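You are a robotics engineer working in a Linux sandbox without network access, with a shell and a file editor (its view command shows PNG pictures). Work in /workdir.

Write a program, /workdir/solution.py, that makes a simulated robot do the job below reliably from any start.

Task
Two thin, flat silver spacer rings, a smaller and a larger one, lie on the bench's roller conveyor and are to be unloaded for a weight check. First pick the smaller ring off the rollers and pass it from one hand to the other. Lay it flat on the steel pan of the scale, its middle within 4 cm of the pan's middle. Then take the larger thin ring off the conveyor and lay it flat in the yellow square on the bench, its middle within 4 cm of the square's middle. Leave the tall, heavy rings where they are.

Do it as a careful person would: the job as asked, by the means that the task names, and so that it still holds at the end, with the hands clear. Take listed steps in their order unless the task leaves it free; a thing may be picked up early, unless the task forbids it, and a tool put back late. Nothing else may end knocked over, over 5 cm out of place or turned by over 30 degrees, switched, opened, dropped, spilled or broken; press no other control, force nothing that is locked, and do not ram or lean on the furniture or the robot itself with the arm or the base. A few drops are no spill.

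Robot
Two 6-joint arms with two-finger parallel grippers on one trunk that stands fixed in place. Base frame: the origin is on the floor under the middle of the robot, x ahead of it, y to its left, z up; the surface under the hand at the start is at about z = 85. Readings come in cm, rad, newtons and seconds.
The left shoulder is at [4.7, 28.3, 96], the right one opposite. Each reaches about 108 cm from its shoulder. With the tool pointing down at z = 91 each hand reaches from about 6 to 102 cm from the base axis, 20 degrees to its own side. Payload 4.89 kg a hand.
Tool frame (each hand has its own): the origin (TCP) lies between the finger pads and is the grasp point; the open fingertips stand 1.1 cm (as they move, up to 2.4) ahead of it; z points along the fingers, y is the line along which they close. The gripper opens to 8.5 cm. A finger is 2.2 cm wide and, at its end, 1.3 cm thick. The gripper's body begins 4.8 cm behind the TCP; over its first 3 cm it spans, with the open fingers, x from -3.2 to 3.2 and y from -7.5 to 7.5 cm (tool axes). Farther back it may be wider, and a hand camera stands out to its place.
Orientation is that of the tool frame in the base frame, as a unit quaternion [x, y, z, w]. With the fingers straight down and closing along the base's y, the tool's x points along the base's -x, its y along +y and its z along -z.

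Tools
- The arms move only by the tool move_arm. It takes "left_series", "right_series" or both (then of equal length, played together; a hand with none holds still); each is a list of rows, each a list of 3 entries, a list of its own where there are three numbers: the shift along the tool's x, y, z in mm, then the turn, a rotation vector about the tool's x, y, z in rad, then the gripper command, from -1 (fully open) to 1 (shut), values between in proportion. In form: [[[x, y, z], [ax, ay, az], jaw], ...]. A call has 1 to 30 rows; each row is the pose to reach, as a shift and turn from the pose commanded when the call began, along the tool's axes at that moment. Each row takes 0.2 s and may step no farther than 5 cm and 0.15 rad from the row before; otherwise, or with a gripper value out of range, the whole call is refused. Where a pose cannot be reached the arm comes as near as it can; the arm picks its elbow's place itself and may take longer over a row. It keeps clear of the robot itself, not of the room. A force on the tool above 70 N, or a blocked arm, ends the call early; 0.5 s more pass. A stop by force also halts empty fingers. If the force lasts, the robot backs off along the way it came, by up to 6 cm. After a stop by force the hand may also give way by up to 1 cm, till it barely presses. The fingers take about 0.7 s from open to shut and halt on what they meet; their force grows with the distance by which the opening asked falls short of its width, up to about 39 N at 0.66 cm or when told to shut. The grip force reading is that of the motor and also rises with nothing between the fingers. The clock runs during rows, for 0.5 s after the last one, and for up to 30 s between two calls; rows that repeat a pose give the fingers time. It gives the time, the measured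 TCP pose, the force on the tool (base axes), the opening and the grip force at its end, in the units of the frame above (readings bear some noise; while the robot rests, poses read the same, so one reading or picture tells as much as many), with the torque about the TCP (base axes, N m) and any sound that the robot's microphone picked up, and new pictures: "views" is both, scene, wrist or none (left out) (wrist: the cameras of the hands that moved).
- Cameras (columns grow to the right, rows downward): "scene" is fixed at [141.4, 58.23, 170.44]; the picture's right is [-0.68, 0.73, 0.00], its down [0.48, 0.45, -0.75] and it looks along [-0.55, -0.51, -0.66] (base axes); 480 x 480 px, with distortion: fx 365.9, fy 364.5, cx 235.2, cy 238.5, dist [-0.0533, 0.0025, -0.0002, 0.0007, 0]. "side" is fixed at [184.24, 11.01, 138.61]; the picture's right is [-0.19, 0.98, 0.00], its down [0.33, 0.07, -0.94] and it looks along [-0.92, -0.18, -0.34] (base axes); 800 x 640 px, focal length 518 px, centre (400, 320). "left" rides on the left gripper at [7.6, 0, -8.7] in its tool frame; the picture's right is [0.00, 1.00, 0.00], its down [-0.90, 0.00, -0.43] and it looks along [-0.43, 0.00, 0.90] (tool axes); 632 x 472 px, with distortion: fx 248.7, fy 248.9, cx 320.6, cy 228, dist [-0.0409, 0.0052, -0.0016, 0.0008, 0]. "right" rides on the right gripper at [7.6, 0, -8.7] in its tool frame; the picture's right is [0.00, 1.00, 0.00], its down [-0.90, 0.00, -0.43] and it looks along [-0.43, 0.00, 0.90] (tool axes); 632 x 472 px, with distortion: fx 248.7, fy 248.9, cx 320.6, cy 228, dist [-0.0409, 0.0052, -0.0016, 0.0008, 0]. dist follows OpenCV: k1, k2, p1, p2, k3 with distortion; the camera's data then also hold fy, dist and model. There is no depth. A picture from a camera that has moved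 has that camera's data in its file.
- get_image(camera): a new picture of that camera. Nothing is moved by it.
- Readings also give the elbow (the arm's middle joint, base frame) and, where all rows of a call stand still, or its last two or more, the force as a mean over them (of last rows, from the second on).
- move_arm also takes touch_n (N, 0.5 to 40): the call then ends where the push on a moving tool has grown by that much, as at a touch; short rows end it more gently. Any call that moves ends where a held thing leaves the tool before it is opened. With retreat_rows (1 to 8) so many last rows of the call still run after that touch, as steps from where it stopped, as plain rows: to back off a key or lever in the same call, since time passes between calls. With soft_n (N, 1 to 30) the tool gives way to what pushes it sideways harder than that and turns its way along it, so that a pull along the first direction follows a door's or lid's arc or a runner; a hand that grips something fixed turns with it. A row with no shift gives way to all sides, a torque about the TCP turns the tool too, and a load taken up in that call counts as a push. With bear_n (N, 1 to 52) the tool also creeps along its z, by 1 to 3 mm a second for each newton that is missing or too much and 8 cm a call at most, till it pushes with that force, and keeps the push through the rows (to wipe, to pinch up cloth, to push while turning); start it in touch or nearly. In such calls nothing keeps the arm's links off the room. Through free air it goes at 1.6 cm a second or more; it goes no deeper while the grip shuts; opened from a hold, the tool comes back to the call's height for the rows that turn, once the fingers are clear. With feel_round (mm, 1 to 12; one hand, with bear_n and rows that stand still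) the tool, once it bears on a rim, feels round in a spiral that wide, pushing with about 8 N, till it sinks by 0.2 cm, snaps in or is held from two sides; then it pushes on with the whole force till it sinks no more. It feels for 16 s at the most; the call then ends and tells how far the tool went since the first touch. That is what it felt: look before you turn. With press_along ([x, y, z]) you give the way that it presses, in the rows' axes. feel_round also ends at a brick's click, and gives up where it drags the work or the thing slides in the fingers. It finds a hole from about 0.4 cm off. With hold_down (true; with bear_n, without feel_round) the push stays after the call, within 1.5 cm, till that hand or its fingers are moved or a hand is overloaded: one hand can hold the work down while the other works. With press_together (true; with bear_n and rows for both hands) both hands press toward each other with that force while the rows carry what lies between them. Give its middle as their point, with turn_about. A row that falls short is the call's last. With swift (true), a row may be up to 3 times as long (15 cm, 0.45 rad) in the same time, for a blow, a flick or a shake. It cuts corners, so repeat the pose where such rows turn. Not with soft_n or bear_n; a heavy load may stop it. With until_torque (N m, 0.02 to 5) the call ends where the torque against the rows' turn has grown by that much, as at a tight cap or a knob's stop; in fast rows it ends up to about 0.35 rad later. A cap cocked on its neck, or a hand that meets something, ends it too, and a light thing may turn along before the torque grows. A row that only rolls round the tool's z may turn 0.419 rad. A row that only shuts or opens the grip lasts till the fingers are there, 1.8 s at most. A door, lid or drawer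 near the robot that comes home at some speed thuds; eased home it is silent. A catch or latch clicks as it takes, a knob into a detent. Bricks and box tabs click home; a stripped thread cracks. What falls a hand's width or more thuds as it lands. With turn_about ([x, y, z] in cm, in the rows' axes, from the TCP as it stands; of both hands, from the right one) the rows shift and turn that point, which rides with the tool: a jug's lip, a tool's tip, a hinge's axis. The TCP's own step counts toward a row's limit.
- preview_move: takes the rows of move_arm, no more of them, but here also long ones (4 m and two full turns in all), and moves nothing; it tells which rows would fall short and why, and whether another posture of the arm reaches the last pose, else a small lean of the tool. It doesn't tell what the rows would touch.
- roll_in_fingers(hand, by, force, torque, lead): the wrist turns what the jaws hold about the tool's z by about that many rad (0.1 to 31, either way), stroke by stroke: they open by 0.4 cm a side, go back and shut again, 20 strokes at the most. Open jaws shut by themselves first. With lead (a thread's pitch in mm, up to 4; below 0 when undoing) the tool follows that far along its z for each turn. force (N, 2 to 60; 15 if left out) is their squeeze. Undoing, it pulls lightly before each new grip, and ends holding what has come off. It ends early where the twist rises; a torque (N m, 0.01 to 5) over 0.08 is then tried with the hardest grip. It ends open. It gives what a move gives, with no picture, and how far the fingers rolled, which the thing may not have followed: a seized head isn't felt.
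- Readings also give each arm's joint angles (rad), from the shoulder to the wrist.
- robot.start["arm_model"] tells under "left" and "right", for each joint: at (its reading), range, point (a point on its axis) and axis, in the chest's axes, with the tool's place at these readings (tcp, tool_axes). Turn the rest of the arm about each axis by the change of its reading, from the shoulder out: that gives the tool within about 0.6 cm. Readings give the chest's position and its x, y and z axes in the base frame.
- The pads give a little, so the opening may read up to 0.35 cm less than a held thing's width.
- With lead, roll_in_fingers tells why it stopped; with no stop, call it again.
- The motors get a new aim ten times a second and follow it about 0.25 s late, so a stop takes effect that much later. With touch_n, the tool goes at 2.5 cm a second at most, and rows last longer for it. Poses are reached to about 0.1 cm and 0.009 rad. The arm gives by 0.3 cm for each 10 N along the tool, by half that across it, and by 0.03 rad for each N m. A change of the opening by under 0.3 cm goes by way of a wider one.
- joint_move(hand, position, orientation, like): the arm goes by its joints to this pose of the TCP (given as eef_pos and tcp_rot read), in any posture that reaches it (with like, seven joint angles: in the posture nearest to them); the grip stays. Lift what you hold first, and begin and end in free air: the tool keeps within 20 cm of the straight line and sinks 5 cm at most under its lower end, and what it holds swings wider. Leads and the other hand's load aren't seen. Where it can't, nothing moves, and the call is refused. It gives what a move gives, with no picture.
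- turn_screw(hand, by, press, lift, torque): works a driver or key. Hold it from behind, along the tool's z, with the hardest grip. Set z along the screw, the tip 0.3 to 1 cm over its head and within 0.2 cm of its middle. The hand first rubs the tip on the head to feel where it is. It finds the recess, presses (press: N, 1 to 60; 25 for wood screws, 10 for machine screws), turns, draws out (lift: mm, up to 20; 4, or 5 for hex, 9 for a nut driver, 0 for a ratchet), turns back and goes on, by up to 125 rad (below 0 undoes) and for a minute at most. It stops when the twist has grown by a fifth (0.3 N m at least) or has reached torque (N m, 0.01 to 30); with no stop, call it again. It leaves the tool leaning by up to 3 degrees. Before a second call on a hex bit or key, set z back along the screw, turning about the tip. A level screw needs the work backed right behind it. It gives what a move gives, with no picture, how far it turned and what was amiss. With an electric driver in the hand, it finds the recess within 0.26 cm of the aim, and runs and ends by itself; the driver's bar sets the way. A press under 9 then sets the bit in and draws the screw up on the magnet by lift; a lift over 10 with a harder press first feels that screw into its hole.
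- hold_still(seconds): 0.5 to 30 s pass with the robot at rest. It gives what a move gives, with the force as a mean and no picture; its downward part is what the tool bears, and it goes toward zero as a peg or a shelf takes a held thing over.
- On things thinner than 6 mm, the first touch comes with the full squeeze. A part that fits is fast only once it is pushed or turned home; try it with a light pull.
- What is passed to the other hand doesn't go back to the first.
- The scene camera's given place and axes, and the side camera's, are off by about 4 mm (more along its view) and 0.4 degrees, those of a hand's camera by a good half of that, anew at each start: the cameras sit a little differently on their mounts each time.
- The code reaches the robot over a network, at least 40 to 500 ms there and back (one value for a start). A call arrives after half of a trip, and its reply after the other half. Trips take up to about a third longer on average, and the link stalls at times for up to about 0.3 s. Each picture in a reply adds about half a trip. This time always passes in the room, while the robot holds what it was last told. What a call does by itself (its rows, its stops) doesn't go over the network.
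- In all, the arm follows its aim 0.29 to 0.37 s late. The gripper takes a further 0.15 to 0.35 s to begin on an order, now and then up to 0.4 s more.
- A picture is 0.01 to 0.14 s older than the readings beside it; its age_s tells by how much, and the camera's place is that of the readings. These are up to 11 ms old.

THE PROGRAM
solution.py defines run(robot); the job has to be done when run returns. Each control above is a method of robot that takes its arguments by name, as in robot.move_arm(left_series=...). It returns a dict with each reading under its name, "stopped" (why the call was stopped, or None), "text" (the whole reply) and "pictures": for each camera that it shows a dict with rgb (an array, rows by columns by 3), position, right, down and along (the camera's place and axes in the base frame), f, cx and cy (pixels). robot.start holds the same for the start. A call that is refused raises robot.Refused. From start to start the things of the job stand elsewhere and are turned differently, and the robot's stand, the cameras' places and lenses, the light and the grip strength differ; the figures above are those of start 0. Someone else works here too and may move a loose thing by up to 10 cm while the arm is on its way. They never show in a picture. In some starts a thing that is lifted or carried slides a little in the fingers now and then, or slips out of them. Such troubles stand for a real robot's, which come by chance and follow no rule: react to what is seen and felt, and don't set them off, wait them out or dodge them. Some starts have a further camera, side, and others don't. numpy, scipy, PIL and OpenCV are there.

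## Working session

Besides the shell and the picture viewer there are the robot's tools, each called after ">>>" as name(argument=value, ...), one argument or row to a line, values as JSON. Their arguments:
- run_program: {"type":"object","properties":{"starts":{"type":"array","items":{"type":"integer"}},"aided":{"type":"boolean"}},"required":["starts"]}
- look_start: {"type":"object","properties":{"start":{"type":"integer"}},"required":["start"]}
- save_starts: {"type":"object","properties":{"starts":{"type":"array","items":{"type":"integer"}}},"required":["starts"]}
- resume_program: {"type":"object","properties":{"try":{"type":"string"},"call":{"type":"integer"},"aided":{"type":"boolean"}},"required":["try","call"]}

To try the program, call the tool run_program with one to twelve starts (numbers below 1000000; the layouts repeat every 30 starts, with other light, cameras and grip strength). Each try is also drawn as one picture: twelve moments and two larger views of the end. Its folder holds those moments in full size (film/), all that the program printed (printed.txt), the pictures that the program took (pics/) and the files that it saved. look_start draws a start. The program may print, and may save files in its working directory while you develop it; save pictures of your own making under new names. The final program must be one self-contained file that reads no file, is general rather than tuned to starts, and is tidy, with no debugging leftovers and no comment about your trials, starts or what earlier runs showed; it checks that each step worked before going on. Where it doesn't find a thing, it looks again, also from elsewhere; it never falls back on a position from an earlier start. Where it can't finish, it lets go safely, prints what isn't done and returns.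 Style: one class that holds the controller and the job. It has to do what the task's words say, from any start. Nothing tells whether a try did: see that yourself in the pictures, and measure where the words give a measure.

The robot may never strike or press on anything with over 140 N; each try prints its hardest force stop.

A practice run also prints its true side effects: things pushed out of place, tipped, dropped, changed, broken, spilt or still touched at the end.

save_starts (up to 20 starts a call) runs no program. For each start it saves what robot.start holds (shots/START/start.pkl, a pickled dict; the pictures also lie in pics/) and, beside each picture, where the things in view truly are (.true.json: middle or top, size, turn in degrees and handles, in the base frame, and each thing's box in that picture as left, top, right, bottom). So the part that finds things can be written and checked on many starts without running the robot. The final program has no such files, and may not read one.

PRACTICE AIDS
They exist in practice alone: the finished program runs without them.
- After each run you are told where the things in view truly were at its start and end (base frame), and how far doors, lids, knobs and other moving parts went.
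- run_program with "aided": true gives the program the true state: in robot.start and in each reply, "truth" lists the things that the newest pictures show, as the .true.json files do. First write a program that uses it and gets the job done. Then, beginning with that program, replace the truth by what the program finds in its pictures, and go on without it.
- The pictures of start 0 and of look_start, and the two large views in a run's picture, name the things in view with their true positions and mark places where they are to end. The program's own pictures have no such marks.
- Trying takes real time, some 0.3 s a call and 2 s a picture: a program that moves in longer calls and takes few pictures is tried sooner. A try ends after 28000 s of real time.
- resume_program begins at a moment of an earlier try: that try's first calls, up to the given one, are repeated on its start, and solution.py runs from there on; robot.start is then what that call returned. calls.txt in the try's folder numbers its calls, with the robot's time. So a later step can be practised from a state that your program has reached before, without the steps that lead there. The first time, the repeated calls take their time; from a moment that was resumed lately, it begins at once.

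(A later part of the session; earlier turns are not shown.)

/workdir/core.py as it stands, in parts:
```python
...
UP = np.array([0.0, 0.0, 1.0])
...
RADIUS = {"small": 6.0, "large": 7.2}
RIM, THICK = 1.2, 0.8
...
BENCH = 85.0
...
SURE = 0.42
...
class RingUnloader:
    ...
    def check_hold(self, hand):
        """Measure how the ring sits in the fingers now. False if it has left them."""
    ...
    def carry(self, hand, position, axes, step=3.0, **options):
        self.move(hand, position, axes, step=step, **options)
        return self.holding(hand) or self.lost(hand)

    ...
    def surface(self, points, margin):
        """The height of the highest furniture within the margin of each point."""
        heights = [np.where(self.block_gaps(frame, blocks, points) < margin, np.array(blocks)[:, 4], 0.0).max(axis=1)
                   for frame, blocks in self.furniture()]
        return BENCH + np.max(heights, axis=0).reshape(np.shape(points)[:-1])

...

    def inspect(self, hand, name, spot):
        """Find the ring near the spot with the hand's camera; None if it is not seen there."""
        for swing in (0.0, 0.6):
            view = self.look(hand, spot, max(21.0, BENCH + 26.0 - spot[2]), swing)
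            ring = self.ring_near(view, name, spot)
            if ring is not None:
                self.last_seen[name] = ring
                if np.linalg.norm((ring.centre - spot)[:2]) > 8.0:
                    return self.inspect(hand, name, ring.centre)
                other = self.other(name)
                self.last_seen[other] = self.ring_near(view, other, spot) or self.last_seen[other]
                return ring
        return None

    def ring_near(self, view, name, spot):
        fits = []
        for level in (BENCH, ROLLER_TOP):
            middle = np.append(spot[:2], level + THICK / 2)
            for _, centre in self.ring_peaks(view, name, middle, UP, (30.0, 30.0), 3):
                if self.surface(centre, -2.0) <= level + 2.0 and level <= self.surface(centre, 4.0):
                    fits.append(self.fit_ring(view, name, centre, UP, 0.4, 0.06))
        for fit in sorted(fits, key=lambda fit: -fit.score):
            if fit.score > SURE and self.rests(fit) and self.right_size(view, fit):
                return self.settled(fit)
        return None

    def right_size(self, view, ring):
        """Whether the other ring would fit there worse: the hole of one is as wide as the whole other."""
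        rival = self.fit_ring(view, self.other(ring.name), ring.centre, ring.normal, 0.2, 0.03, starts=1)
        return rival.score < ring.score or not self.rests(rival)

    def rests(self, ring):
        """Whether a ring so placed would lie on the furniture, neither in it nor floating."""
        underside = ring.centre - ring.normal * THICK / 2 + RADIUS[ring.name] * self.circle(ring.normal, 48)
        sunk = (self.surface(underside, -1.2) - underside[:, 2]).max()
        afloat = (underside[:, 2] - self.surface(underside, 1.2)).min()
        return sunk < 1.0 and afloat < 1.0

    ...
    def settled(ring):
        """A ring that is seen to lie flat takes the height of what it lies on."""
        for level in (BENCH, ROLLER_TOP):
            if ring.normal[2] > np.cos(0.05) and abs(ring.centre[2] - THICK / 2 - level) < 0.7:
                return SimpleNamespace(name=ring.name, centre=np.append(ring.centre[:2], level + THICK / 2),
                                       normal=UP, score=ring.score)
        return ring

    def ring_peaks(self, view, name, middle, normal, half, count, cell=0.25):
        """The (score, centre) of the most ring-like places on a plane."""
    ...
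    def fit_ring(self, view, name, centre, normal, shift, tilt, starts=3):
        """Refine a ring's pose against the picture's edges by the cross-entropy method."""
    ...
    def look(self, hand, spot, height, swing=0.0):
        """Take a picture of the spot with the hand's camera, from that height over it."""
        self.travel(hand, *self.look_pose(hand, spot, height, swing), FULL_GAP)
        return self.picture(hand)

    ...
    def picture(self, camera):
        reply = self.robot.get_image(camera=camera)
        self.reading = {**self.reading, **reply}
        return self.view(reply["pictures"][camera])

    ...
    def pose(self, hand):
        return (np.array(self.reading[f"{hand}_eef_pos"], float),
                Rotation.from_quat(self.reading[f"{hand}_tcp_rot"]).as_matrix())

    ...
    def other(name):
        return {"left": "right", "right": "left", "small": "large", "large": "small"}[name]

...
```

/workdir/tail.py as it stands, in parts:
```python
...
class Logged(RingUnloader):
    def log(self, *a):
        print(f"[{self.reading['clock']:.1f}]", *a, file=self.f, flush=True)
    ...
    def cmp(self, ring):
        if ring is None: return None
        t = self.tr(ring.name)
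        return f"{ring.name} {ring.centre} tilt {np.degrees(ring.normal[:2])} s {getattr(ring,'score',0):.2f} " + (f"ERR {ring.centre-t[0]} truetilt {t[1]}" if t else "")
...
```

```bash
cd /workdir && for s in 0 27 24 13 6 20; do echo "== $s"; grep -E "HOLD|LOST|grip (left|right).*gap 1\." runs/010_start$s/log.txt | cut -c1-175; done
```

```text
== 0
[37.1]   grip left F [-0.9, -1.5, 0.9] gap 1.45 39.1 
[38.8] HOLD left 0.65 [-0.29 -5.3   2.27] [-0.25  0.01 -0.97] small [91.9  29.27 94.31] tilt [0.05 0.19] s 0.00 ERR [0.3  0.07 0.01] truetilt 0
[51.3] HOLD left 0.73 [-0.38 -5.25  2.24] [-0.26  0.04 -0.96] small [ 67.75 -13.67  92.05] tilt [0.68 1.68] s 0.00 ERR [0.35 0.03 0.05] truetilt 2
[59.8] HOLD left 0.70 [-0.37 -5.25  2.26] [-0.26  0.04 -0.96] small [ 67.74 -13.67  92.05] tilt [0.63 1.67] s 0.00 ERR [0.34 0.03 0.05] truetilt 2
[66.3]   grip right F [-1.9, 0.7, 0.2] gap 1.53 38.5 
[75.9] HOLD right 0.77 [0.07 5.31 2.17] [ 0.2  -0.   -0.98] small [ 67.72 -13.66  91.91] tilt [0.83 1.97] s 0.00 ERR [-0.08  0.04  0.01] truetilt 2
[84.1] HOLD right 0.79 [0.14 5.27 2.2 ] [ 0.2  -0.01 -0.98] small [ 89.05 -53.12  94.43] tilt [-0.04 -0.18] s 0.00 ERR [-0.05  0.08 -0.07] truetilt 0
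== 27
[35.1]   grip left F [-0.7, 0.6, 0.0] gap 1.43 30.0 
[36.9] HOLD left 0.66 [ 0.49 -5.47  2.14] [-0.26  0.02 -0.97] small [97.66 32.1  94.4 ] tilt [-0.41  0.54] s 0.00 ERR [-0.34 -0.3   0.  ] truetilt 1
[49.1] HOLD left 0.72 [ 0.5  -5.49  2.14] [-0.26  0.01 -0.96] small [67.71 -8.61 91.95] tilt [ 0.29 -0.09] s 0.00 ERR [-0.39 -0.21  0.05] truetilt 0
[58.5] HOLD left 0.70 [ 0.52 -5.49  2.14] [-0.27  0.01 -0.96] small [67.69 -8.62 91.95] tilt [ 0.37 -0.1 ] s 0.00 ERR [-0.41 -0.22  0.05] truetilt 0
[64.8]   grip right F [2.5, 6.7, 0.5] gap 1.31 29.9 
[75.1] HOLD right 0.76 [-0.27  5.33  2.27] [ 0.19 -0.01 -0.98] small [67.92 -8.81 91.63] tilt [ 1.09 -0.91] s 0.00 ERR [ 0.22  0.09 -0.17] truetilt 1
[82.9] HOLD right 0.78 [-0.32  5.33  2.29] [ 0.19 -0.02 -0.98] small [ 89.9  -48.07  94.41] tilt [-0.24 -0.38] s 0.00 ERR [ 0.2  -0.27 -0.19] truetilt 0
[122.0]   grip left F [0.2, 0.2, -0.5] gap 1.43 30.0 
[123.9] HOLD left 0.70 [ 0.42 -6.67  2.04] [-0.01  0.01 -1.  ] large [87.1  51.57 94.46] tilt [0.26 0.55] s 0.00 ERR [-0.2  -0.33  0.06] truetilt 0
[137.2] HOLD left 0.76 [ 0.38 -6.67  2.11] [-0.01  0.01 -1.  ] large [84.26 -8.4  88.3 ] tilt [-0.13 -0.04] s 0.00 ERR [-0.04 -0.4   0.  ] truetilt 0
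== 24
[31.7]   grip left F [-0.9, 0.4, 1.1] gap 1.44 31.9 
[33.1] HOLD left 0.76 [ 0.12 -5.13  2.31] [-0.26  0.01 -0.97] small [69.18 30.27 94.43] tilt [0.12 0.35] s 0.00 ERR [-0.02  0.17  0.03] truetilt 0
[40.3] LOST left [48.    4.98 92.11]
[56.5]   grip left F [0.5, -0.6, 0.2] gap 1.3 32.1 
[58.7] LOST left [47.1  16.78 88.42]
[71.4]   grip left F [-1.0, 0.0, 2.6] gap 1.2 31.4 
[72.9] HOLD left 0.72 [ 0.14 -5.16  2.25] [-0.26  0.01 -0.97] small [46.86 17.54 88.37] tilt [0.23 0.27] s 0.00 ERR [-0.04  0.14 -0.03] truetilt 0
[78.2] LOST left [57.48 -8.88 92.06]
[93.1]   grip left F [0.2, 0.6, 3.1] gap 1.32 31.4 
[94.8] HOLD left 0.74 [ 0.06 -5.16  2.29] [-0.26  0.01 -0.97] small [54.3  -4.91 88.29] tilt [-0.1  0.5] s 0.00 ERR [-0.    0.09 -0.01] truetilt 0
[98.4] HOLD left 0.78 [ 0.06 -5.15  2.27] [-0.26  0.01 -0.97] small [57.37 -9.07 92.06] tilt [-0.05  0.44] s 0.00 ERR [-0.03  0.13 -0.04] truetilt 0
[106.2] HOLD left 0.75 [ 0.06 -5.16  2.27] [-0.26  0.01 -0.97] small [57.36 -9.1  92.03] tilt [-0.    0.47] s 0.00 ERR [-0.04  0.1   0.03] truetilt 0
[111.9]   grip right F [-0.4, 2.7, 0.6] gap 1.24 31.5 
[120.3] HOLD right 0.80 [0.23 5.43 1.95] [ 0.2  -0.01 -0.98] small [57.05 -9.18 92.08] tilt [ 0.34 -0.29] s 0.00 ERR [-0.25  0.12  0.08] truetilt 0
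[127.5] HOLD right 0.79 [0.17 5.5  2.05] [ 0.22 -0.02 -0.98] small [ 79.12 -47.83  94.31] tilt [-0.82 -0.31] s 0.00 ERR [-0.08  0.27 -0.09] truetilt 0
[158.0]   grip left F [-0.5, -0.9, 1.2] gap 1.46 32.2 
[159.7] HOLD left 0.71 [0.16 6.64 2.16] [-0. -0. -1.] large [76.63 51.74 94.25] tilt [0.21 0.13] s 0.00 ERR [-0.17  0.14 -0.05] truetilt 0
[163.6] LOST left [57.12 51.45 95.27]
[181.1]   grip left F [-1.0, 1.1, 0.2] gap 1.37 32.3 
[182.8] HOLD left 0.72 [-0.14 -6.29  2.13] [-0. -0. -1.] large [70.1  51.49 94.23] tilt [0.12 0.25] s 0.00 ERR [-0.1   0.09 -0.07] truetilt 0
[191.1] LOST left [47.84  1.52 91.36]
[217.0]   grip left F [0.3, 0.1, 0.8] gap 1.36 31.9 
[218.5] LOST left [46.71 18.44 88.29]
[232.6]   grip left F [0.7, 1.4, 1.1] gap 1.27 31.7 
[234.1] HOLD left 0.77 [0.4  6.49 2.02] [-0.01  0.01 -1.  ] large [45.78 18.54 88.31] tilt [0.38 0.31] s 0.00 ERR [-0.02  0.14  0.01] truetilt 0
[241.4] HOLD left 0.78 [0.34 6.48 2.86] [-0.02  0.07 -1.  ] large [73.96 -8.89 87.56] tilt [2.97 2.19] s 0.00 ERR [-0.04  0.11  0.06] truetilt 4
== 13
[38.2]   grip left F [0.4, 0.1, 0.5] gap 1.23 29.9 
[40.0] HOLD left 0.72 [ 0.01 -5.17  2.36] [-0.25  0.01 -0.97] small [89.29 35.77 94.37] tilt [0.16 0.05] s 0.00 ERR [0.09 0.07 0.07] truetilt 0
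[52.7] HOLD left 0.80 [ 0.07 -5.15  2.32] [-0.26  0.   -0.97] small [62.53 -4.15 92.1 ] tilt [ 0.18 -0.03] s 0.00 ERR [0.03 0.05 0.  ] truetilt 0
[61.5] HOLD left 0.76 [ 0.05 -5.18  2.34] [-0.26  0.   -0.97] small [62.44 -4.16 92.06] tilt [ 0.1  -0.05] s 0.00 ERR [0.04 0.14 0.06] truetilt 0
[68.2]   grip right F [-0.8, 1.0, -0.8] gap 1.19 29.3 
[77.2] HOLD right 0.75 [0.32 5.31 1.5 ] [ 0.2  -0.01 -0.98] small [62.28 -4.25 92.53] tilt [ 0.37 -0.09] s 0.00 ERR [-0.22  0.05  0.53] truetilt 0
[81.9] LOST right [ 78.28 -18.34  93.95]
[112.6]   grip right F [-0.1, -0.2, 0.0] gap 1.46 29.7 
[114.3] HOLD right 0.78 [0.35 5.37 2.09] [-0.    0.01 -1.  ] small [ 65.43 -14.2   88.43] tilt [0.21 0.27] s 0.00 ERR [-0.37  0.    0.03] truetilt 0
[122.6] HOLD right 0.79 [0.33 5.38 2.26] [-0.    0.02 -1.  ] small [ 84.28 -43.11  94.13] tilt [0.11 0.36] s 0.00 ERR [-0.32  0.19  0.03] truetilt 0
[163.9]   grip left F [-1.1, 0.6, 0.3] gap 1.16 29.9 
[165.6] LOST left [85.57 57.78 94.37]
[182.2]   grip left F [-0.1, -0.2, 0.1] gap 1.2 29.8 
[183.9] HOLD left 0.67 [ 0.07 -6.38  1.99] [-0. -0. -1.] large [85.38 58.22 94.43] tilt [0.22 0.02] s 0.00 ERR [0.08 0.12 0.03] truetilt 0
[196.6] LOST left [70.54 -0.58 90.94]
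== 6
[34.2]   grip left F [0.3, -0.7, 0.7] gap 1.42 33.8 
[35.8] HOLD left 0.71 [ 0.09 -5.47  2.28] [-0.26  0.   -0.97] small [75.13 23.34 94.45] tilt [0.08 0.05] s 0.00 ERR [-0.07 -0.16  0.05] truetilt 0
[37.7] LOST left [75.12 23.32 98.28]
[50.9]   grip left F [-0.4, 1.0, 0.1] gap 1.39 33.4 
[52.5] HOLD left 0.79 [ 0.15 -5.44  2.25] [-0.26 -0.   -0.96] small [74.28 25.   94.49] tilt [ 0.16 -0.05] s 0.00 ERR [-0.12 -0.2  -0.01] truetilt 0
[62.9] HOLD left 0.78 [ 0.17 -5.44  2.38] [-0.27 -0.02 -0.96] small [ 62.95 -14.15  91.92] tilt [ 0.75 -0.76] s 0.00 ERR [-0.05 -0.15  0.02] truetilt 1
[71.8] HOLD left 0.77 [ 0.18 -5.45  2.4 ] [-0.27 -0.02 -0.96] small [ 62.94 -14.17  91.92] tilt [ 0.64 -0.96] s 0.00 ERR [-0.06 -0.17  0.02] truetilt 1
[77.9]   grip right F [-0.9, 4.3, 0.8] gap 1.39 33.8 
[86.9] HOLD right 0.77 [-0.14  5.2   2.04] [ 0.19  0.01 -0.98] small [ 63.1  -14.32  91.8 ] tilt [ 0.7  -0.27] s 0.00 ERR [ 0.1  -0.12 -0.1 ] truetilt 1
[94.8] HOLD right 0.73 [-0.16  5.19  2.09] [ 0.18  0.03 -0.98] small [ 84.66 -53.7   94.32] tilt [0.85 0.66] s 0.00 ERR [ 0.06 -0.1   0.02] truetilt 0
[132.6]   grip left F [-0.7, 0.2, -0.4] gap 1.43 33.6 
[134.2] HOLD left 0.75 [-0.02 -6.66  2.08] [ 0.  0. -1.] large [80.   47.23 94.35] tilt [ 0.11 -0.07] s 0.00 ERR [ 0.   -0.17  0.05] truetilt 0
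[147.4] HOLD left 0.77 [ 0.   -6.59  2.08] [-0. -0. -1.] large [ 79.39 -13.94  88.39] tilt [ 0.01 -0.32] s 0.00 ERR [-0.01 -0.24 -0.01] truetilt 0
== 20
[36.3]   grip left F [0.9, -0.3, 1.5] gap 1.22 26.4 
[37.9] HOLD left 0.68 [ 0.07 -5.47  2.25] [-0.26  0.01 -0.97] small [92.58 38.61 94.4 ] tilt [-0.    0.16] s 0.00 ERR [ 0.08 -0.19  0.1 ] truetilt 0
[46.5] LOST left [52.72  8.26 91.96]
[63.5]   grip left F [1.0, 1.1, 0.6] gap 1.34 27.1 
[65.1] HOLD left 0.78 [ 0.12 -5.52  2.38] [-0.26 -0.01 -0.97] small [52.66 20.17 88.34] tilt [-0.05 -0.42] s 0.00 ERR [ 0.06 -0.23 -0.06] truetilt 1
[69.0] LOST left [52.96  4.21 91.07]
[86.1]   grip left F [0.3, -0.6, 1.9] gap 1.46 27.0 
[88.0] HOLD left 0.75 [ 0.04 -5.47  2.27] [-0.26  0.01 -0.97] small [52.53 15.85 88.33] tilt [-0.05  0.29] s 0.00 ERR [ 0.03 -0.25  0.03] truetilt 0
[94.7] HOLD left 0.84 [ 0.03 -5.51  2.25] [-0.26  0.01 -0.97] small [62.89 -9.17 92.  ] tilt [0.02 0.37] s 0.00 ERR [-0.01 -0.27  0.  ] truetilt 0
[103.9] HOLD left 0.76 [ 0.02 -5.51  2.27] [-0.26  0.01 -0.97] small [62.89 -9.17 92.01] tilt [-0.12  0.24] s 0.00 ERR [-0.01 -0.27  0.01] truetilt 0
[110.0]   grip right F [-0.8, 5.3, -0.4] gap 1.43 26.8 
[119.8] HOLD right 0.76 [0.03 5.37 2.18] [ 0.19 -0.   -0.98] small [62.87 -9.2  91.75] tilt [0.8  0.22] s 0.00 ERR [-0.03  0.1  -0.15] truetilt 0
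[127.8] HOLD right 0.73 [0.03 5.37 2.22] [ 0.2  -0.   -0.98] small [ 84.14 -48.39  94.37] tilt [-0.08 -0.1 ] s 0.00 ERR [-0.06  0.11 -0.13] truetilt 0
[164.4]   grip left F [0.3, 0.3, 0.0] gap 1.2 26.5 
[166.0] HOLD left 0.70 [ 0.21 -6.7   2.06] [ 0.    0.01 -1.  ] large [75.01 52.91 94.41] tilt [-0.27  0.09] s 0.00 ERR [ 0.21 -0.19  0.01] truetilt 0
[173.2] LOST left [52.73 30.51 93.31]
[191.9]   grip left F [2.1, -0.1, 0.1] gap 1.17 26.5 
[193.8] HOLD left 0.80 [-0.29 -6.68  1.99] [-0.    0.01 -1.  ] large [52.74 42.82 88.27] tilt [-0.17 -0.  ] s 0.00 ERR [ 0.14 -0.18 -0.03] truetilt 0
[199.2] LOST left [53.03  1.02 91.14]
[216.0]   grip left F [0.7, 0.7, 1.6] gap 1.44 26.8 
[217.7] HOLD left 0.75 [-0.14 -6.66  2.07] [ 0.  0. -1.] large [53.18  1.72 88.38] tilt [-0.1   0.28] s 0.00 ERR [-0.02 -0.18 -0.02] truetilt 0
[222.2] LOST left [79.37 -8.81 91.08]
[239.7]   grip left F [-0.5, 0.0, 1.2] gap 1.43 26.6 
[241.3] HOLD left 0.84 [-0.1  -6.67  1.99] [ 0.01  0.   -1.  ] large [75.21 -7.43 88.45] tilt [-0.23  0.14] s 0.00 ERR [ 0.01 -0.23  0.05] truetilt 0
[246.0] HOLD left 0.83 [-0.1  -6.68  2.04] [ 0.01  0.01 -1.  ] large [79.41 -8.87 88.32] tilt [-0.06  0.11] s 0.00 ERR [ 0.11 -0.17  0.02] truetilt 0
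```

```bash
cd /workdir && sed -n 128,140p runs/010_start13/log.txt | cut -c1-200; grep -n -A6 "near large" runs/010_start0/log.txt | sed -n 1,30p | cut -c1-200; grep SURVEY runs/010_*/log.txt
```

```text
[198.3]   move left [ 71.41   6.07 103.05] err [0.02 0.33 0.05] 0.002 F [-0.5, 0.3, -1.1] gap 0.0 el 1.049 
[200.3]   move left [ 71.09  -1.1  103.02] err [ 0.01 -0.16  0.02] 0.006 F [0.9, -0.4, -0.5] gap 8.51 el 1.012 
[200.3]   pic left ('small', array([ 84.5, -43.4,  91.4]), 0) ('large', array([58.9,  4. , 85.4]), 0)
[200.3] near large [70.54 -0.58 85.  ] large [59.    4.02 85.4 ] tilt [0. 0.] s 0.59 ERR [0.1  0.02 0.  ] truetilt 0
[204.8]   move left [ 59.45   3.41 102.96] err [-0.17 -0.16 -0.04] 0.005 F [0.0, -0.3, -0.5] gap 8.51 el 1.475 
[204.8]   pic left ('small', array([ 84.5, -43.4,  91.4]), 0) ('large', array([58.9,  4. , 85.4]), 0)
[204.8] near large [59.    4.02 85.4 ] large [58.98  4.04 85.4 ] tilt [0. 0.] s 0.98 ERR [0.08 0.04 0.  ] truetilt 0
[204.8] near small [59.    4.02 85.4 ] small [57.88  4.71 87.14] tilt [-8.71  4.34] s 0.56 ERR [-26.62  48.11  -4.26] truetilt 0
[204.8] GRIP left None
[209.8]   move left [ 59.49   3.63 103.07] err [-0.02 -0.04  0.07] 0.007 F [0.0, -0.5, 0.0] gap 8.51 el 1.47 
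[209.8]   pic left ('small', array([ 84.5, -43.4,  91.4]), 0) ('large', array([58.9,  4. , 85.4]), 0)
[209.8] near large [58.98  4.04 85.  ] large [59.02  4.03 85.4 ] tilt [0. 0.] s 0.98 ERR [0.12 0.03 0.  ] truetilt 0
[209.8] near small [58.98  4.04 85.  ] None
14:[25.2] near large [91.95 28.9  91.4 ] large [93.09 45.75 91.4 ] tilt [0. 0.] s 0.76 ERR [ 0.29 -0.05  0.  ] truetilt 0
15-[25.2] GRIP left (20, -1, 15, np.float64(1.8), array([0.85, 0.3 ]))
16-[30.5]   move left [89.2  33.9  97.57] err [-0.17  0.08 -0.06] 0.008 F [0.2, 0.5, -0.2] gap 3.56 el 1.054 
17-[30.5]   pic left ('small', array([91.5, 29. , 91.4]), 0) ('large', array([92.8, 45.8, 91.4]), 0)
18-[30.5] close_in left small [91.82 29.09 91.3 ] tilt [-0.19  0.22] s 0.71 ERR [ 0.32  0.09 -0.1 ] truetilt 0
19-[33.1]   move left [89.34 34.12 95.18] err [-0.05  0.16  0.05] 0.005 F [0.0, -0.1, -0.1] gap 3.56 el 1.073 
20-[35.0]   move left [89.46 33.92 93.56] err [ 0.07 -0.04 -0.07] 0.007 F [0.4, 0.6, 0.9] gap 3.56 el 1.082 
--
60:[97.4] near large [ 89.  -53.2  91.4] None
61-[102.8]   move right [ 52.07 -42.19 111.62] err [ 0.09 -0.18 -0.38] 0.006 F [-1.1, 0.5, 0.6] gap 8.53 el 1.751 
62-[106.1]   move left [ 92.2   45.93 105.67] err [-0.03  0.22  0.11] 0.003 F [-0.2, -0.4, 0.4] gap 8.51 el 0.771 
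63-[106.1]   pic left ('small', array([ 89. , -53.4,  91.4]), 0) ('large', array([92.8, 45.8, 91.4]), 0)
64:[106.1] near large [93.09 45.75 91.  ] large [93.11 45.8  91.4 ] tilt [0. 0.] s 0.81 ERR [ 0.31 -0.    0.  ] truetilt 0
65-[106.1] near small [93.09 45.75 91.  ] small [91.96 45.16 92.64] tilt [-13.92   5.22] s 0.50 ERR [ 2.96 98.56  1.24] truetilt 0
66-[106.1] GRIP left None
67-[111.0]   move left [ 92.22  45.71 105.55] err [-0.03 -0.05 -0.01] 0.003 F [0.6, 0.2, -0.4] gap 8.51 el 0.775 
68-[111.0]   pic left ('small', array([ 89. , -53.4,  91.4]), 0) ('large', array([92.8, 45.8, 91.4]), 0)
69:[111.0] near large [93.11 45.8  91.  ] large [93.11 45.81 91.4 ] tilt [0. 0.] s 0.81 ERR [0.31 0.01 0.  ] truetilt 0
70-[111.0] near small [93.11 45.8  91.  ] small [91.94 45.18 92.64] tilt [-14.53   5.52] s 0.49 ERR [ 2.94 98.58  1.24] truetilt 0
71-[111.0] GRIP left None
72-[116.1]   move left [ 92.33  45.72 105.52] err [ 0.07 -0.06 -0.04] 0.003 F [-1.2, 0.0, -0.4] gap 8.51 el 0.77 
73-[116.1]   pic left ('small', array([ 89. , -53.4,  91.4]), 0) ('large', array([92.8, 45.8, 91.4]), 0)
74:[116.1] near large [93.11 45.81 91.  ] large [93.09 45.8  91.4 ] tilt [0. 0.] s 0.81 ERR [0.29 0.   0.  ] truetilt 0
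75-[116.1] near small [93.11 45.81 91.  ] small [91.92 45.17 92.68] tilt [-16.14   4.8 ] s 0.50 ERR [ 2.92 98.57  1.28] truetilt 0
76-[116.1] GRIP left None
77-[120.8]   move left [ 92.19  45.73 105.6 ] err [-0.04 -0.03  0.04] 0.011 F [0.2, 0.1, -0.3] gap 8.51 el 0.789 
78-[120.8]   pic left ('small', array([ 89. , -53.4,  91.4]), 0) ('large', array([92.8, 45.8, 91.4]), 0)
79:[120.8] near large [93.09 45.8  91.  ] large [93.11 45.81 91.4 ] tilt [0. 0.] s 0.82 ERR [0.31 0.01 0.  ] truetilt 0
80-[120.8] near small [93.09 45.8  91.  ] small [91.97 45.16 92.58] tilt [-13.81   5.61] s 0.51 ERR [ 2.97 98.56  1.18] truetilt 0
81-[120.8] GRIP left None
runs/010_start0/log.txt:[12.0] SURVEY (array([ 84.2, -13.6,  85. ]), 0.59, 1) (array([ 89. , -53.2,  91. ]), 0.34, 0) (array([71. ,  8.4, 92.1]), 94.22, 1)
runs/010_start13/log.txt:[12.3] SURVEY (array([79., -4., 85.]), 0.57, 1) (array([ 84.2, -43.2,  91. ]), 0.28, 0) (array([65.4, 18.8, 92.1]), 82.19, 1)
runs/010_start20/log.txt:[12.3] SURVEY (array([79.4, -8.8, 85. ]), 0.59, 1) (array([ 84.2, -48.4,  91. ]), 0.45, 0) (array([65.8, 13.2, 92.1]), 67.47, 1)
runs/010_start24/log.txt:[10.8] SURVEY (array([73.8, -8.8, 85. ]), 0.57, 1) (array([ 79., -48.,  91.]), 0.36, 0) (array([60.6, 13.6, 92.1]), 82.35, 1)
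runs/010_start27/log.txt:[11.8] SURVEY (array([84.2, -8.4, 85. ]), 0.61, 1) (array([ 89.8, -48. ,  91. ]), 0.35, 0) (array([71. , 13.6, 92.1]), 73.52, 1)
runs/010_start6/log.txt:[11.2] SURVEY (array([ 79.4, -14. ,  85. ]), 0.6, 1) (array([ 84.6, -53.6,  91. ]), 0.39, 0) (array([66.2,  8.4, 92.1]), 62.08, 1)
```

```bash
cd /workdir && python - <<'E'
s=open('core.py').read()
a=s.index("    def inspect(self, hand, name, spot):")
b=s.index("    def rests(self, ring):")
s=s[:a]+'''    def inspect(self, hand, name, spot):
        """Find the ring near the spot with the hand's camera; None if it is not seen there."""
        for swing in (0.0, 0.6):
            view = self.look(hand, spot, max(21.0, BENCH + 26.0 - spot[2]), swing)
            rings = self.rings_near(view, spot)
            self.last_seen.update(rings)
            if name in rings:
                if np.linalg.norm((rings[name].centre - spot)[:2]) > 8.0:
                    return self.inspect(hand, name, rings[name].centre)
                return rings[name]
        return None

    def rings_near(self, view, spot):
        """The rings seen near the spot, by name. One outline is never taken for both."""
        fits = []
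        for name, level in itertools.product(RADIUS, (BENCH, ROLLER_TOP)):
            middle = np.append(spot[:2], level + THICK / 2)
            for _, centre in self.ring_peaks(view, name, middle, UP, (30.0, 30.0), 3):
                if self.surface(centre, -2.0) <= level + 2.0 and level <= self.surface(centre, 4.0):
                    fits.append(self.fit_ring(view, name, centre, UP, 0.4, 0.06))
        rings = {}
        for fit in sorted(fits, key=lambda fit: -fit.score):
            if fit.score > SURE and self.rests(fit) and not any(self.covers(view, ring, fit) for ring in rings.values()):
                rings.setdefault(fit.name, self.settled(fit))
        return rings

    @staticmethod
    def covers(view, ring, other):
        """Whether the two rings take much the same place in the picture."""
        ray = (other.centre - view.position) / np.linalg.norm(other.centre - view.position)
        return np.linalg.norm(np.cross(ring.centre - view.position, ray)) < 4.0

'''+s[b:]
open('core.py','w').write(s)
t=open('tail.py').read()
t=t.replace("""    def ring_near(self, view, name, spot):
        r = super().ring_near(view, name, spot); self.log('near', name, spot, self.cmp(r)); return r
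""","""    def rings_near(self, view, spot):
        r = super().rings_near(view, spot); self.log('near', spot, *[self.cmp(x) for x in r.values()]); return r
""")
open('tail.py','w').write(t)
open('exp1.py','w').write('''
class Exp(Logged):
    def taking_pose(self, ring):
        p, A = super().taking_pose(ring)
        return p + 1.9 * A[:, 2], A
    def deliver(self, hand, name):
        p, A = self.pose(hand)
        for k in range(24):
            q = p + (12.0 * (k % 2 * 2 - 1), 0, -2.0) * np.array([1, 1, 1]) + (4, 0, 0)
            if not self.carry(hand, q, A) or not self.check_hold(hand):
                break
        raise SystemExit
def run(robot):
    J = Exp(robot); J.f = open('log.txt', 'w')
    try: J.run()
    except SystemExit: pass
''')
E
cat core.py tail.py exp1.py > solution.py
```

```text
(no output)
```

>>> run_program(
  starts=[24,20,4],
  aided=true,
)

```text
start 24: the program ran to its end; ended at 127 s after 71 calls; force stops 0; side effects: none; picture: runs/011_start24/film.png
truly, at the start (base frame, cm): small spacer ring middle [69.3, 29.9, 91.4], turned 27.0 degrees; scale pan top [79.5, -48.5, 91.0], turned -90.0 degrees; large spacer ring middle [76.9, 51.5, 91.4], turned 75.0 degrees; yellow square top [74.0, -9.0, 85.0], turned -90.0 degrees; track start button middle [61.0, 13.7, 91.7], slid to -0.0 (shut 0.0, open 0.4); track stop button middle [66.5, 13.7, 91.7], slid to -0.0 (shut 0.0, open 0.4); track direction switch middle [73.5, 13.7, 92.3], turned to 0.0 degrees (shut 0.0, open 70.0); thirty-fourth bench conveyor roller middle [79.0, 24.5, 89.4], turned to -0.0 degrees (shut 0.0, open 360.0); thirty-third bench conveyor roller middle [79.0, 29.1, 89.4], turned to -0.0 degrees (shut 0.0, open 360.0);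 thirty-second bench conveyor roller middle [79.0, 33.6, 89.4], turned to -0.0 degrees (shut 0.0, open 360.0); track power switch middle [82.5, 13.7, 92.3], turned to 70.0 degrees (shut 0.0, open 70.0); thirty-first bench conveyor roller middle [79.0, 38.2, 89.4], turned to -0.0 degrees (shut 0.0, open 360.0); thirtieth bench conveyor roller middle [79.0, 42.8, 89.4], turned to -0.0 degrees (shut 0.0, open 360.0); twenty-ninth bench conveyor roller middle [79.0, 47.4, 89.4], turned to 0.0 degrees (shut 0.0, open 360.0); track emergency switch middle [92.0, 14.5, 93.9], slid to 0.0 (shut 0.0, open 0.8); twenty-eighth bench conveyor roller middle [79.0, 51.9, 89.4], turned to 0.0 degrees (shut 0.0, open 360.0)
truly, at the end (base frame, cm): small spacer ring middle [64.7, -9.0, 85.4], turned 48.0 degrees; scale pan top [79.5, -48.5, 91.0], turned -90.0 degrees; large spacer ring middle [76.9, 51.5, 91.4], turned 75.0 degrees; yellow square top [74.0, -9.0, 85.0], turned -90.0 degrees; track start button middle [61.0, 13.7, 91.7], slid to -0.0 (shut 0.0, open 0.4); track stop button middle [66.5, 13.7, 91.7], slid to -0.0 (shut 0.0, open 0.4); track direction switch middle [73.5, 13.7, 92.3], turned to 0.0 degrees (shut 0.0, open 70.0); thirtieth bench conveyor roller middle [79.0, 42.8, 89.4], turned to -0.0 degrees (shut 0.0, open 360.0); thirty-first bench conveyor roller middle [79.0, 38.2, 89.4], turned to -0.0 degrees (shut 0.0, open 360.0); twenty-ninth bench conveyor roller middle [79.0, 47.4, 89.4], turned to 0.0 degrees (shut 0.0, open 360.0); thirty-second bench conveyor roller middle [79.0, 33.6, 89.4], turned to -0.0 degrees (shut 0.0, open 360.0); twenty-eighth bench conveyor roller middle [79.0, 51.9, 89.4], turned to 0.0 degrees (shut 0.0, open 360.0);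 thirty-third bench conveyor roller middle [79.0, 29.1, 89.4], turned to -0.0 degrees (shut 0.0, open 360.0); twenty-seventh bench conveyor roller middle [79.0, 56.5, 89.4], turned to 0.0 degrees (shut 0.0, open 360.0); glove drawer middle [47.2, -37.0, 59.0], slid to 0.0 (shut 0.0, open 38.0); thirty-fourth bench conveyor roller middle [79.0, 24.5, 89.4], turned to -0.0 degrees (shut 0.0, open 360.0)
truly, parts that move: track start button slides from 0 (shut) to 4 (open) mm: -0 at the start, -0 to -0 on the way, -0 at the end; track stop button slides from 0 (shut) to 4 (open) mm: -0 at the start, -0 to -0 on the way, -0 at the end; track direction switch turns from 0 (shut) to 70 (open) degrees: 0 at the start, 0 to 0 on the way, 0 at the end; thirty-fourth bench conveyor roller turns from 0 (shut) to 360 (open) degrees: -0 at the start, -0 to -0 on the way, -0 at the end; thirty-third bench conveyor roller turns from 0 (shut) to 360 (open) degrees: -0 at the start, -0 to -0 on the way, -0 at the end; thirty-second bench conveyor roller turns from 0 (shut) to 360 (open) degrees: -0 at the start, -0 to -0 on the way, -0 at the end; track power switch turns from 0 (shut) to 70 (open) degrees: 70 at the start, 70 to 70 on the way, 70 at the end; thirty-first bench conveyor roller turns from 0 (shut) to 360 (open) degrees: -0 at the start, -0 to -0 on the way, -0 at the end
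The small ring has slipped out of the left hand.
The small ring has slipped out of the right hand.

start 20: the program ran to its end; ended at 126 s after 63 calls; force stops 0; side effects: none; picture: runs/011_start20/film.png
truly, at the start (base frame, cm): small spacer ring middle [92.6, 38.8, 91.4], turned 62.0 degrees; scale pan top [84.5, -48.5, 91.0], turned -90.0 degrees; large spacer ring middle [75.0, 53.1, 91.4], turned 83.0 degrees; yellow square top [79.0, -9.0, 85.0], turned -90.0 degrees; track start button middle [66.0, 13.7, 91.7], slid to -0.0 (shut 0.0, open 0.4); track stop button middle [71.5, 13.7, 91.7], slid to -0.0 (shut 0.0, open 0.4); track direction switch middle [78.5, 13.7, 92.3], turned to 0.0 degrees (shut 0.0, open 70.0); thirty-third bench conveyor roller middle [84.0, 29.1, 89.4], turned to -0.0 degrees (shut 0.0, open 360.0); thirty-second bench conveyor roller middle [84.0, 33.6, 89.4], turned to -0.0 degrees (shut 0.0, open 360.0); thirty-fourth bench conveyor roller middle [84.0, 24.5, 89.4], turned to 0.0 degrees (shut 0.0, open 360.0); thirty-first bench conveyor roller middle [84.0, 38.2, 89.4], turned to -0.0 degrees (shut 0.0, open 360.0); thirtieth bench conveyor roller middle [84.0, 42.8, 89.4], turned to -0.0 degrees (shut 0.0, open 360.0); track power switch middle [87.5, 13.7, 92.3], turned to 70.0 degrees (shut 0.0, open 70.0); twenty-ninth bench conveyor roller middle [84.0, 47.4, 89.4], turned to -0.0 degrees (shut 0.0, open 360.0); twenty-eighth bench conveyor roller middle [84.0, 51.9, 89.4], turned to -0.0 degrees (shut 0.0, open 360.0); twenty-seventh bench conveyor roller middle [84.0, 56.5, 89.4], turned to -0.0 degrees (shut 0.0, open 360.0)
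truly, at the end (base frame, cm): small spacer ring middle [65.0, -9.4, 85.4], turned 72.0 degrees; scale pan top [84.5, -48.5, 91.0], turned -90.0 degrees; large spacer ring middle [75.0, 53.1, 91.4], turned 83.0 degrees; yellow square top [79.0, -9.0, 85.0], turned -90.0 degrees; track start button middle [66.0, 13.7, 91.7], slid to -0.0 (shut 0.0, open 0.4); track stop button middle [71.5, 13.7, 91.7], slid to -0.0 (shut 0.0, open 0.4); track direction switch middle [78.5, 13.7, 92.3], turned to 0.0 degrees (shut 0.0, open 70.0); thirtieth bench conveyor roller middle [84.0, 42.8, 89.4], turned to -1.6 degrees (shut 0.0, open 360.0); thirty-first bench conveyor roller middle [84.0, 38.2, 89.4], turned to -0.0 degrees (shut 0.0, open 360.0); twenty-ninth bench conveyor roller middle [84.0, 47.4, 89.4], turned to -0.0 degrees (shut 0.0, open 360.0); thirty-second bench conveyor roller middle [84.0, 33.6, 89.4], turned to 0.0 degrees (shut 0.0, open 360.0); twenty-eighth bench conveyor roller middle [84.0, 51.9, 89.4], turned to -0.0 degrees (shut 0.0, open 360.0); thirty-third bench conveyor roller middle [84.0, 29.1, 89.4], turned to -0.0 degrees (shut 0.0, open 360.0); twenty-seventh bench conveyor roller middle [84.0, 56.5, 89.4], turned to -0.0 degrees (shut 0.0, open 360.0); thirty-fourth bench conveyor roller middle [84.0, 24.5, 89.4], turned to 0.0 degrees (shut 0.0, open 360.0); track power switch middle [87.5, 13.7, 92.3], turned to 70.0 degrees (shut 0.0, open 70.0)
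truly, parts that move: track start button slides from 0 (shut) to 4 (open) mm: -0 at the start, -0 to -0 on the way, -0 at the end; track stop button slides from 0 (shut) to 4 (open) mm: -0 at the start, -0 to -0 on the way, -0 at the end; track direction switch turns from 0 (shut) to 70 (open) degrees: 0 at the start, 0 to 0 on the way, 0 at the end; thirty-third bench conveyor roller turns from 0 (shut) to 360 (open) degrees: -0 at the start, -0 to -0 on the way, -0 at the end; thirty-second bench conveyor roller turns from 0 (shut) to 360 (open) degrees: -0 at the start, -0 to -0 on the way, 0 at the end; thirty-fourth bench conveyor roller turns from 0 (shut) to 360 (open) degrees: 0 at the start, 0 to 0 on the way, 0 at the end; thirty-first bench conveyor roller turns from 0 (shut) to 360 (open) degrees: -0 at the start, -0 to -0 on the way, -0 at the end; thirtieth bench conveyor roller turns from 0 (shut) to 360 (open) degrees: -0 at the start, -1.6 to -0 on the way, -1.6 at the end
The small ring has slipped out of the left hand.
The small ring has slipped out of the right hand.

start 4: the program ran to its end; ended at 150 s after 84 calls; force stops 0; side effects: spacer is still touched; picture: runs/011_start4/film.png
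truly, at the start (base frame, cm): small spacer ring middle [83.6, 28.4, 91.4], turned 85.0 degrees; scale pan top [84.5, -48.5, 91.0], turned -90.0 degrees; large spacer ring middle [85.0, 48.0, 91.4], turned -48.0 degrees; yellow square top [79.0, -9.0, 85.0], turned -90.0 degrees; track start button middle [66.0, 13.7, 91.7], slid to -0.0 (shut 0.0, open 0.4); track stop button middle [71.5, 13.7, 91.7], slid to -0.0 (shut 0.0, open 0.4); track direction switch middle [78.5, 13.7, 92.3], turned to 0.0 degrees (shut 0.0, open 70.0); thirty-third bench conveyor roller middle [84.0, 29.1, 89.4], turned to -0.0 degrees (shut 0.0, open 360.0); thirty-fourth bench conveyor roller middle [84.0, 24.5, 89.4], turned to 0.0 degrees (shut 0.0, open 360.0); thirty-second bench conveyor roller middle [84.0, 33.7, 89.4], turned to -0.0 degrees (shut 0.0, open 360.0); thirty-first bench conveyor roller middle [84.0, 38.2, 89.4], turned to -0.0 degrees (shut 0.0, open 360.0); track power switch middle [87.5, 13.7, 92.3], turned to 70.0 degrees (shut 0.0, open 70.0); thirtieth bench conveyor roller middle [84.0, 42.8, 89.4], turned to -0.0 degrees (shut 0.0, open 360.0); twenty-ninth bench conveyor roller middle [84.0, 47.4, 89.4], turned to -0.0 degrees (shut 0.0, open 360.0); twenty-eighth bench conveyor roller middle [84.0, 52.0, 89.4], turned to 0.0 degrees (shut 0.0, open 360.0); track emergency switch middle [97.0, 14.5, 93.9], slid to 0.0 (shut 0.0, open 0.8)
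truly, at the end (base frame, cm): small spacer ring middle [78.9, -9.1, 89.8], turned 80.0 degrees; scale pan top [84.5, -48.5, 91.0], turned -90.0 degrees; large spacer ring middle [85.0, 48.0, 91.4], turned -48.0 degrees; yellow square top [79.0, -9.0, 85.0], turned -90.0 degrees; bronze bush middle [102.0, -19.0, 86.6], turned -90.0 degrees; track direction switch middle [78.5, 13.7, 92.3], turned to 0.0 degrees (shut 0.0, open 70.0); track stop button middle [71.5, 13.7, 91.7], slid to -0.0 (shut 0.0, open 0.4); track power switch middle [87.5, 13.7, 92.3], turned to 70.0 degrees (shut 0.0, open 70.0); track start button middle [66.0, 13.7, 91.7], slid to -0.0 (shut 0.0, open 0.4); bearing cover middle [108.0, -2.0, 85.6], turned -80.0 degrees; bench scale middle [82.3, -48.5, 88.0], turned -90.0 degrees; track emergency switch middle [97.0, 14.5, 93.9], slid to 0.0 (shut 0.0, open 0.8); sponge middle [115.0, -19.0, 86.6]; thirtieth bench conveyor roller middle [84.0, 42.8, 89.4], turned to -0.0 degrees (shut 0.0, open 360.0); thirty-first bench conveyor roller middle [84.0, 38.2, 89.4], turned to -0.0 degrees (shut 0.0, open 360.0); thirty-fourth bench conveyor roller middle [84.0, 24.5, 89.4], turned to -0.0 degrees (shut 0.0, open 360.0)
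truly, parts that move: track start button slides from 0 (shut) to 4 (open) mm: -0 at the start, -0 to -0 on the way, -0 at the end; track stop button slides from 0 (shut) to 4 (open) mm: -0 at the start, -0 to -0 on the way, -0 at the end; track direction switch turns from 0 (shut) to 70 (open) degrees: 0 at the start, 0 to 0 on the way, 0 at the end; thirty-third bench conveyor roller turns from 0 (shut) to 360 (open) degrees: -0 at the start, -0 to -0 on the way, -0 at the end; thirty-fourth bench conveyor roller turns from 0 (shut) to 360 (open) degrees: 0 at the start, 0 to 0 on the way, -0 at the end; thirty-second bench conveyor roller turns from 0 (shut) to 360 (open) degrees: -0 at the start, -0 to -0 on the way, -0 at the end; thirty-first bench conveyor roller turns from 0 (shut) to 360 (open) degrees: -0 at the start, -0 to -0 on the way, -0 at the end; track power switch turns from 0 (shut) to 70 (open) degrees: 70 at the start, 70 to 70 on the way, 70 at the end
```

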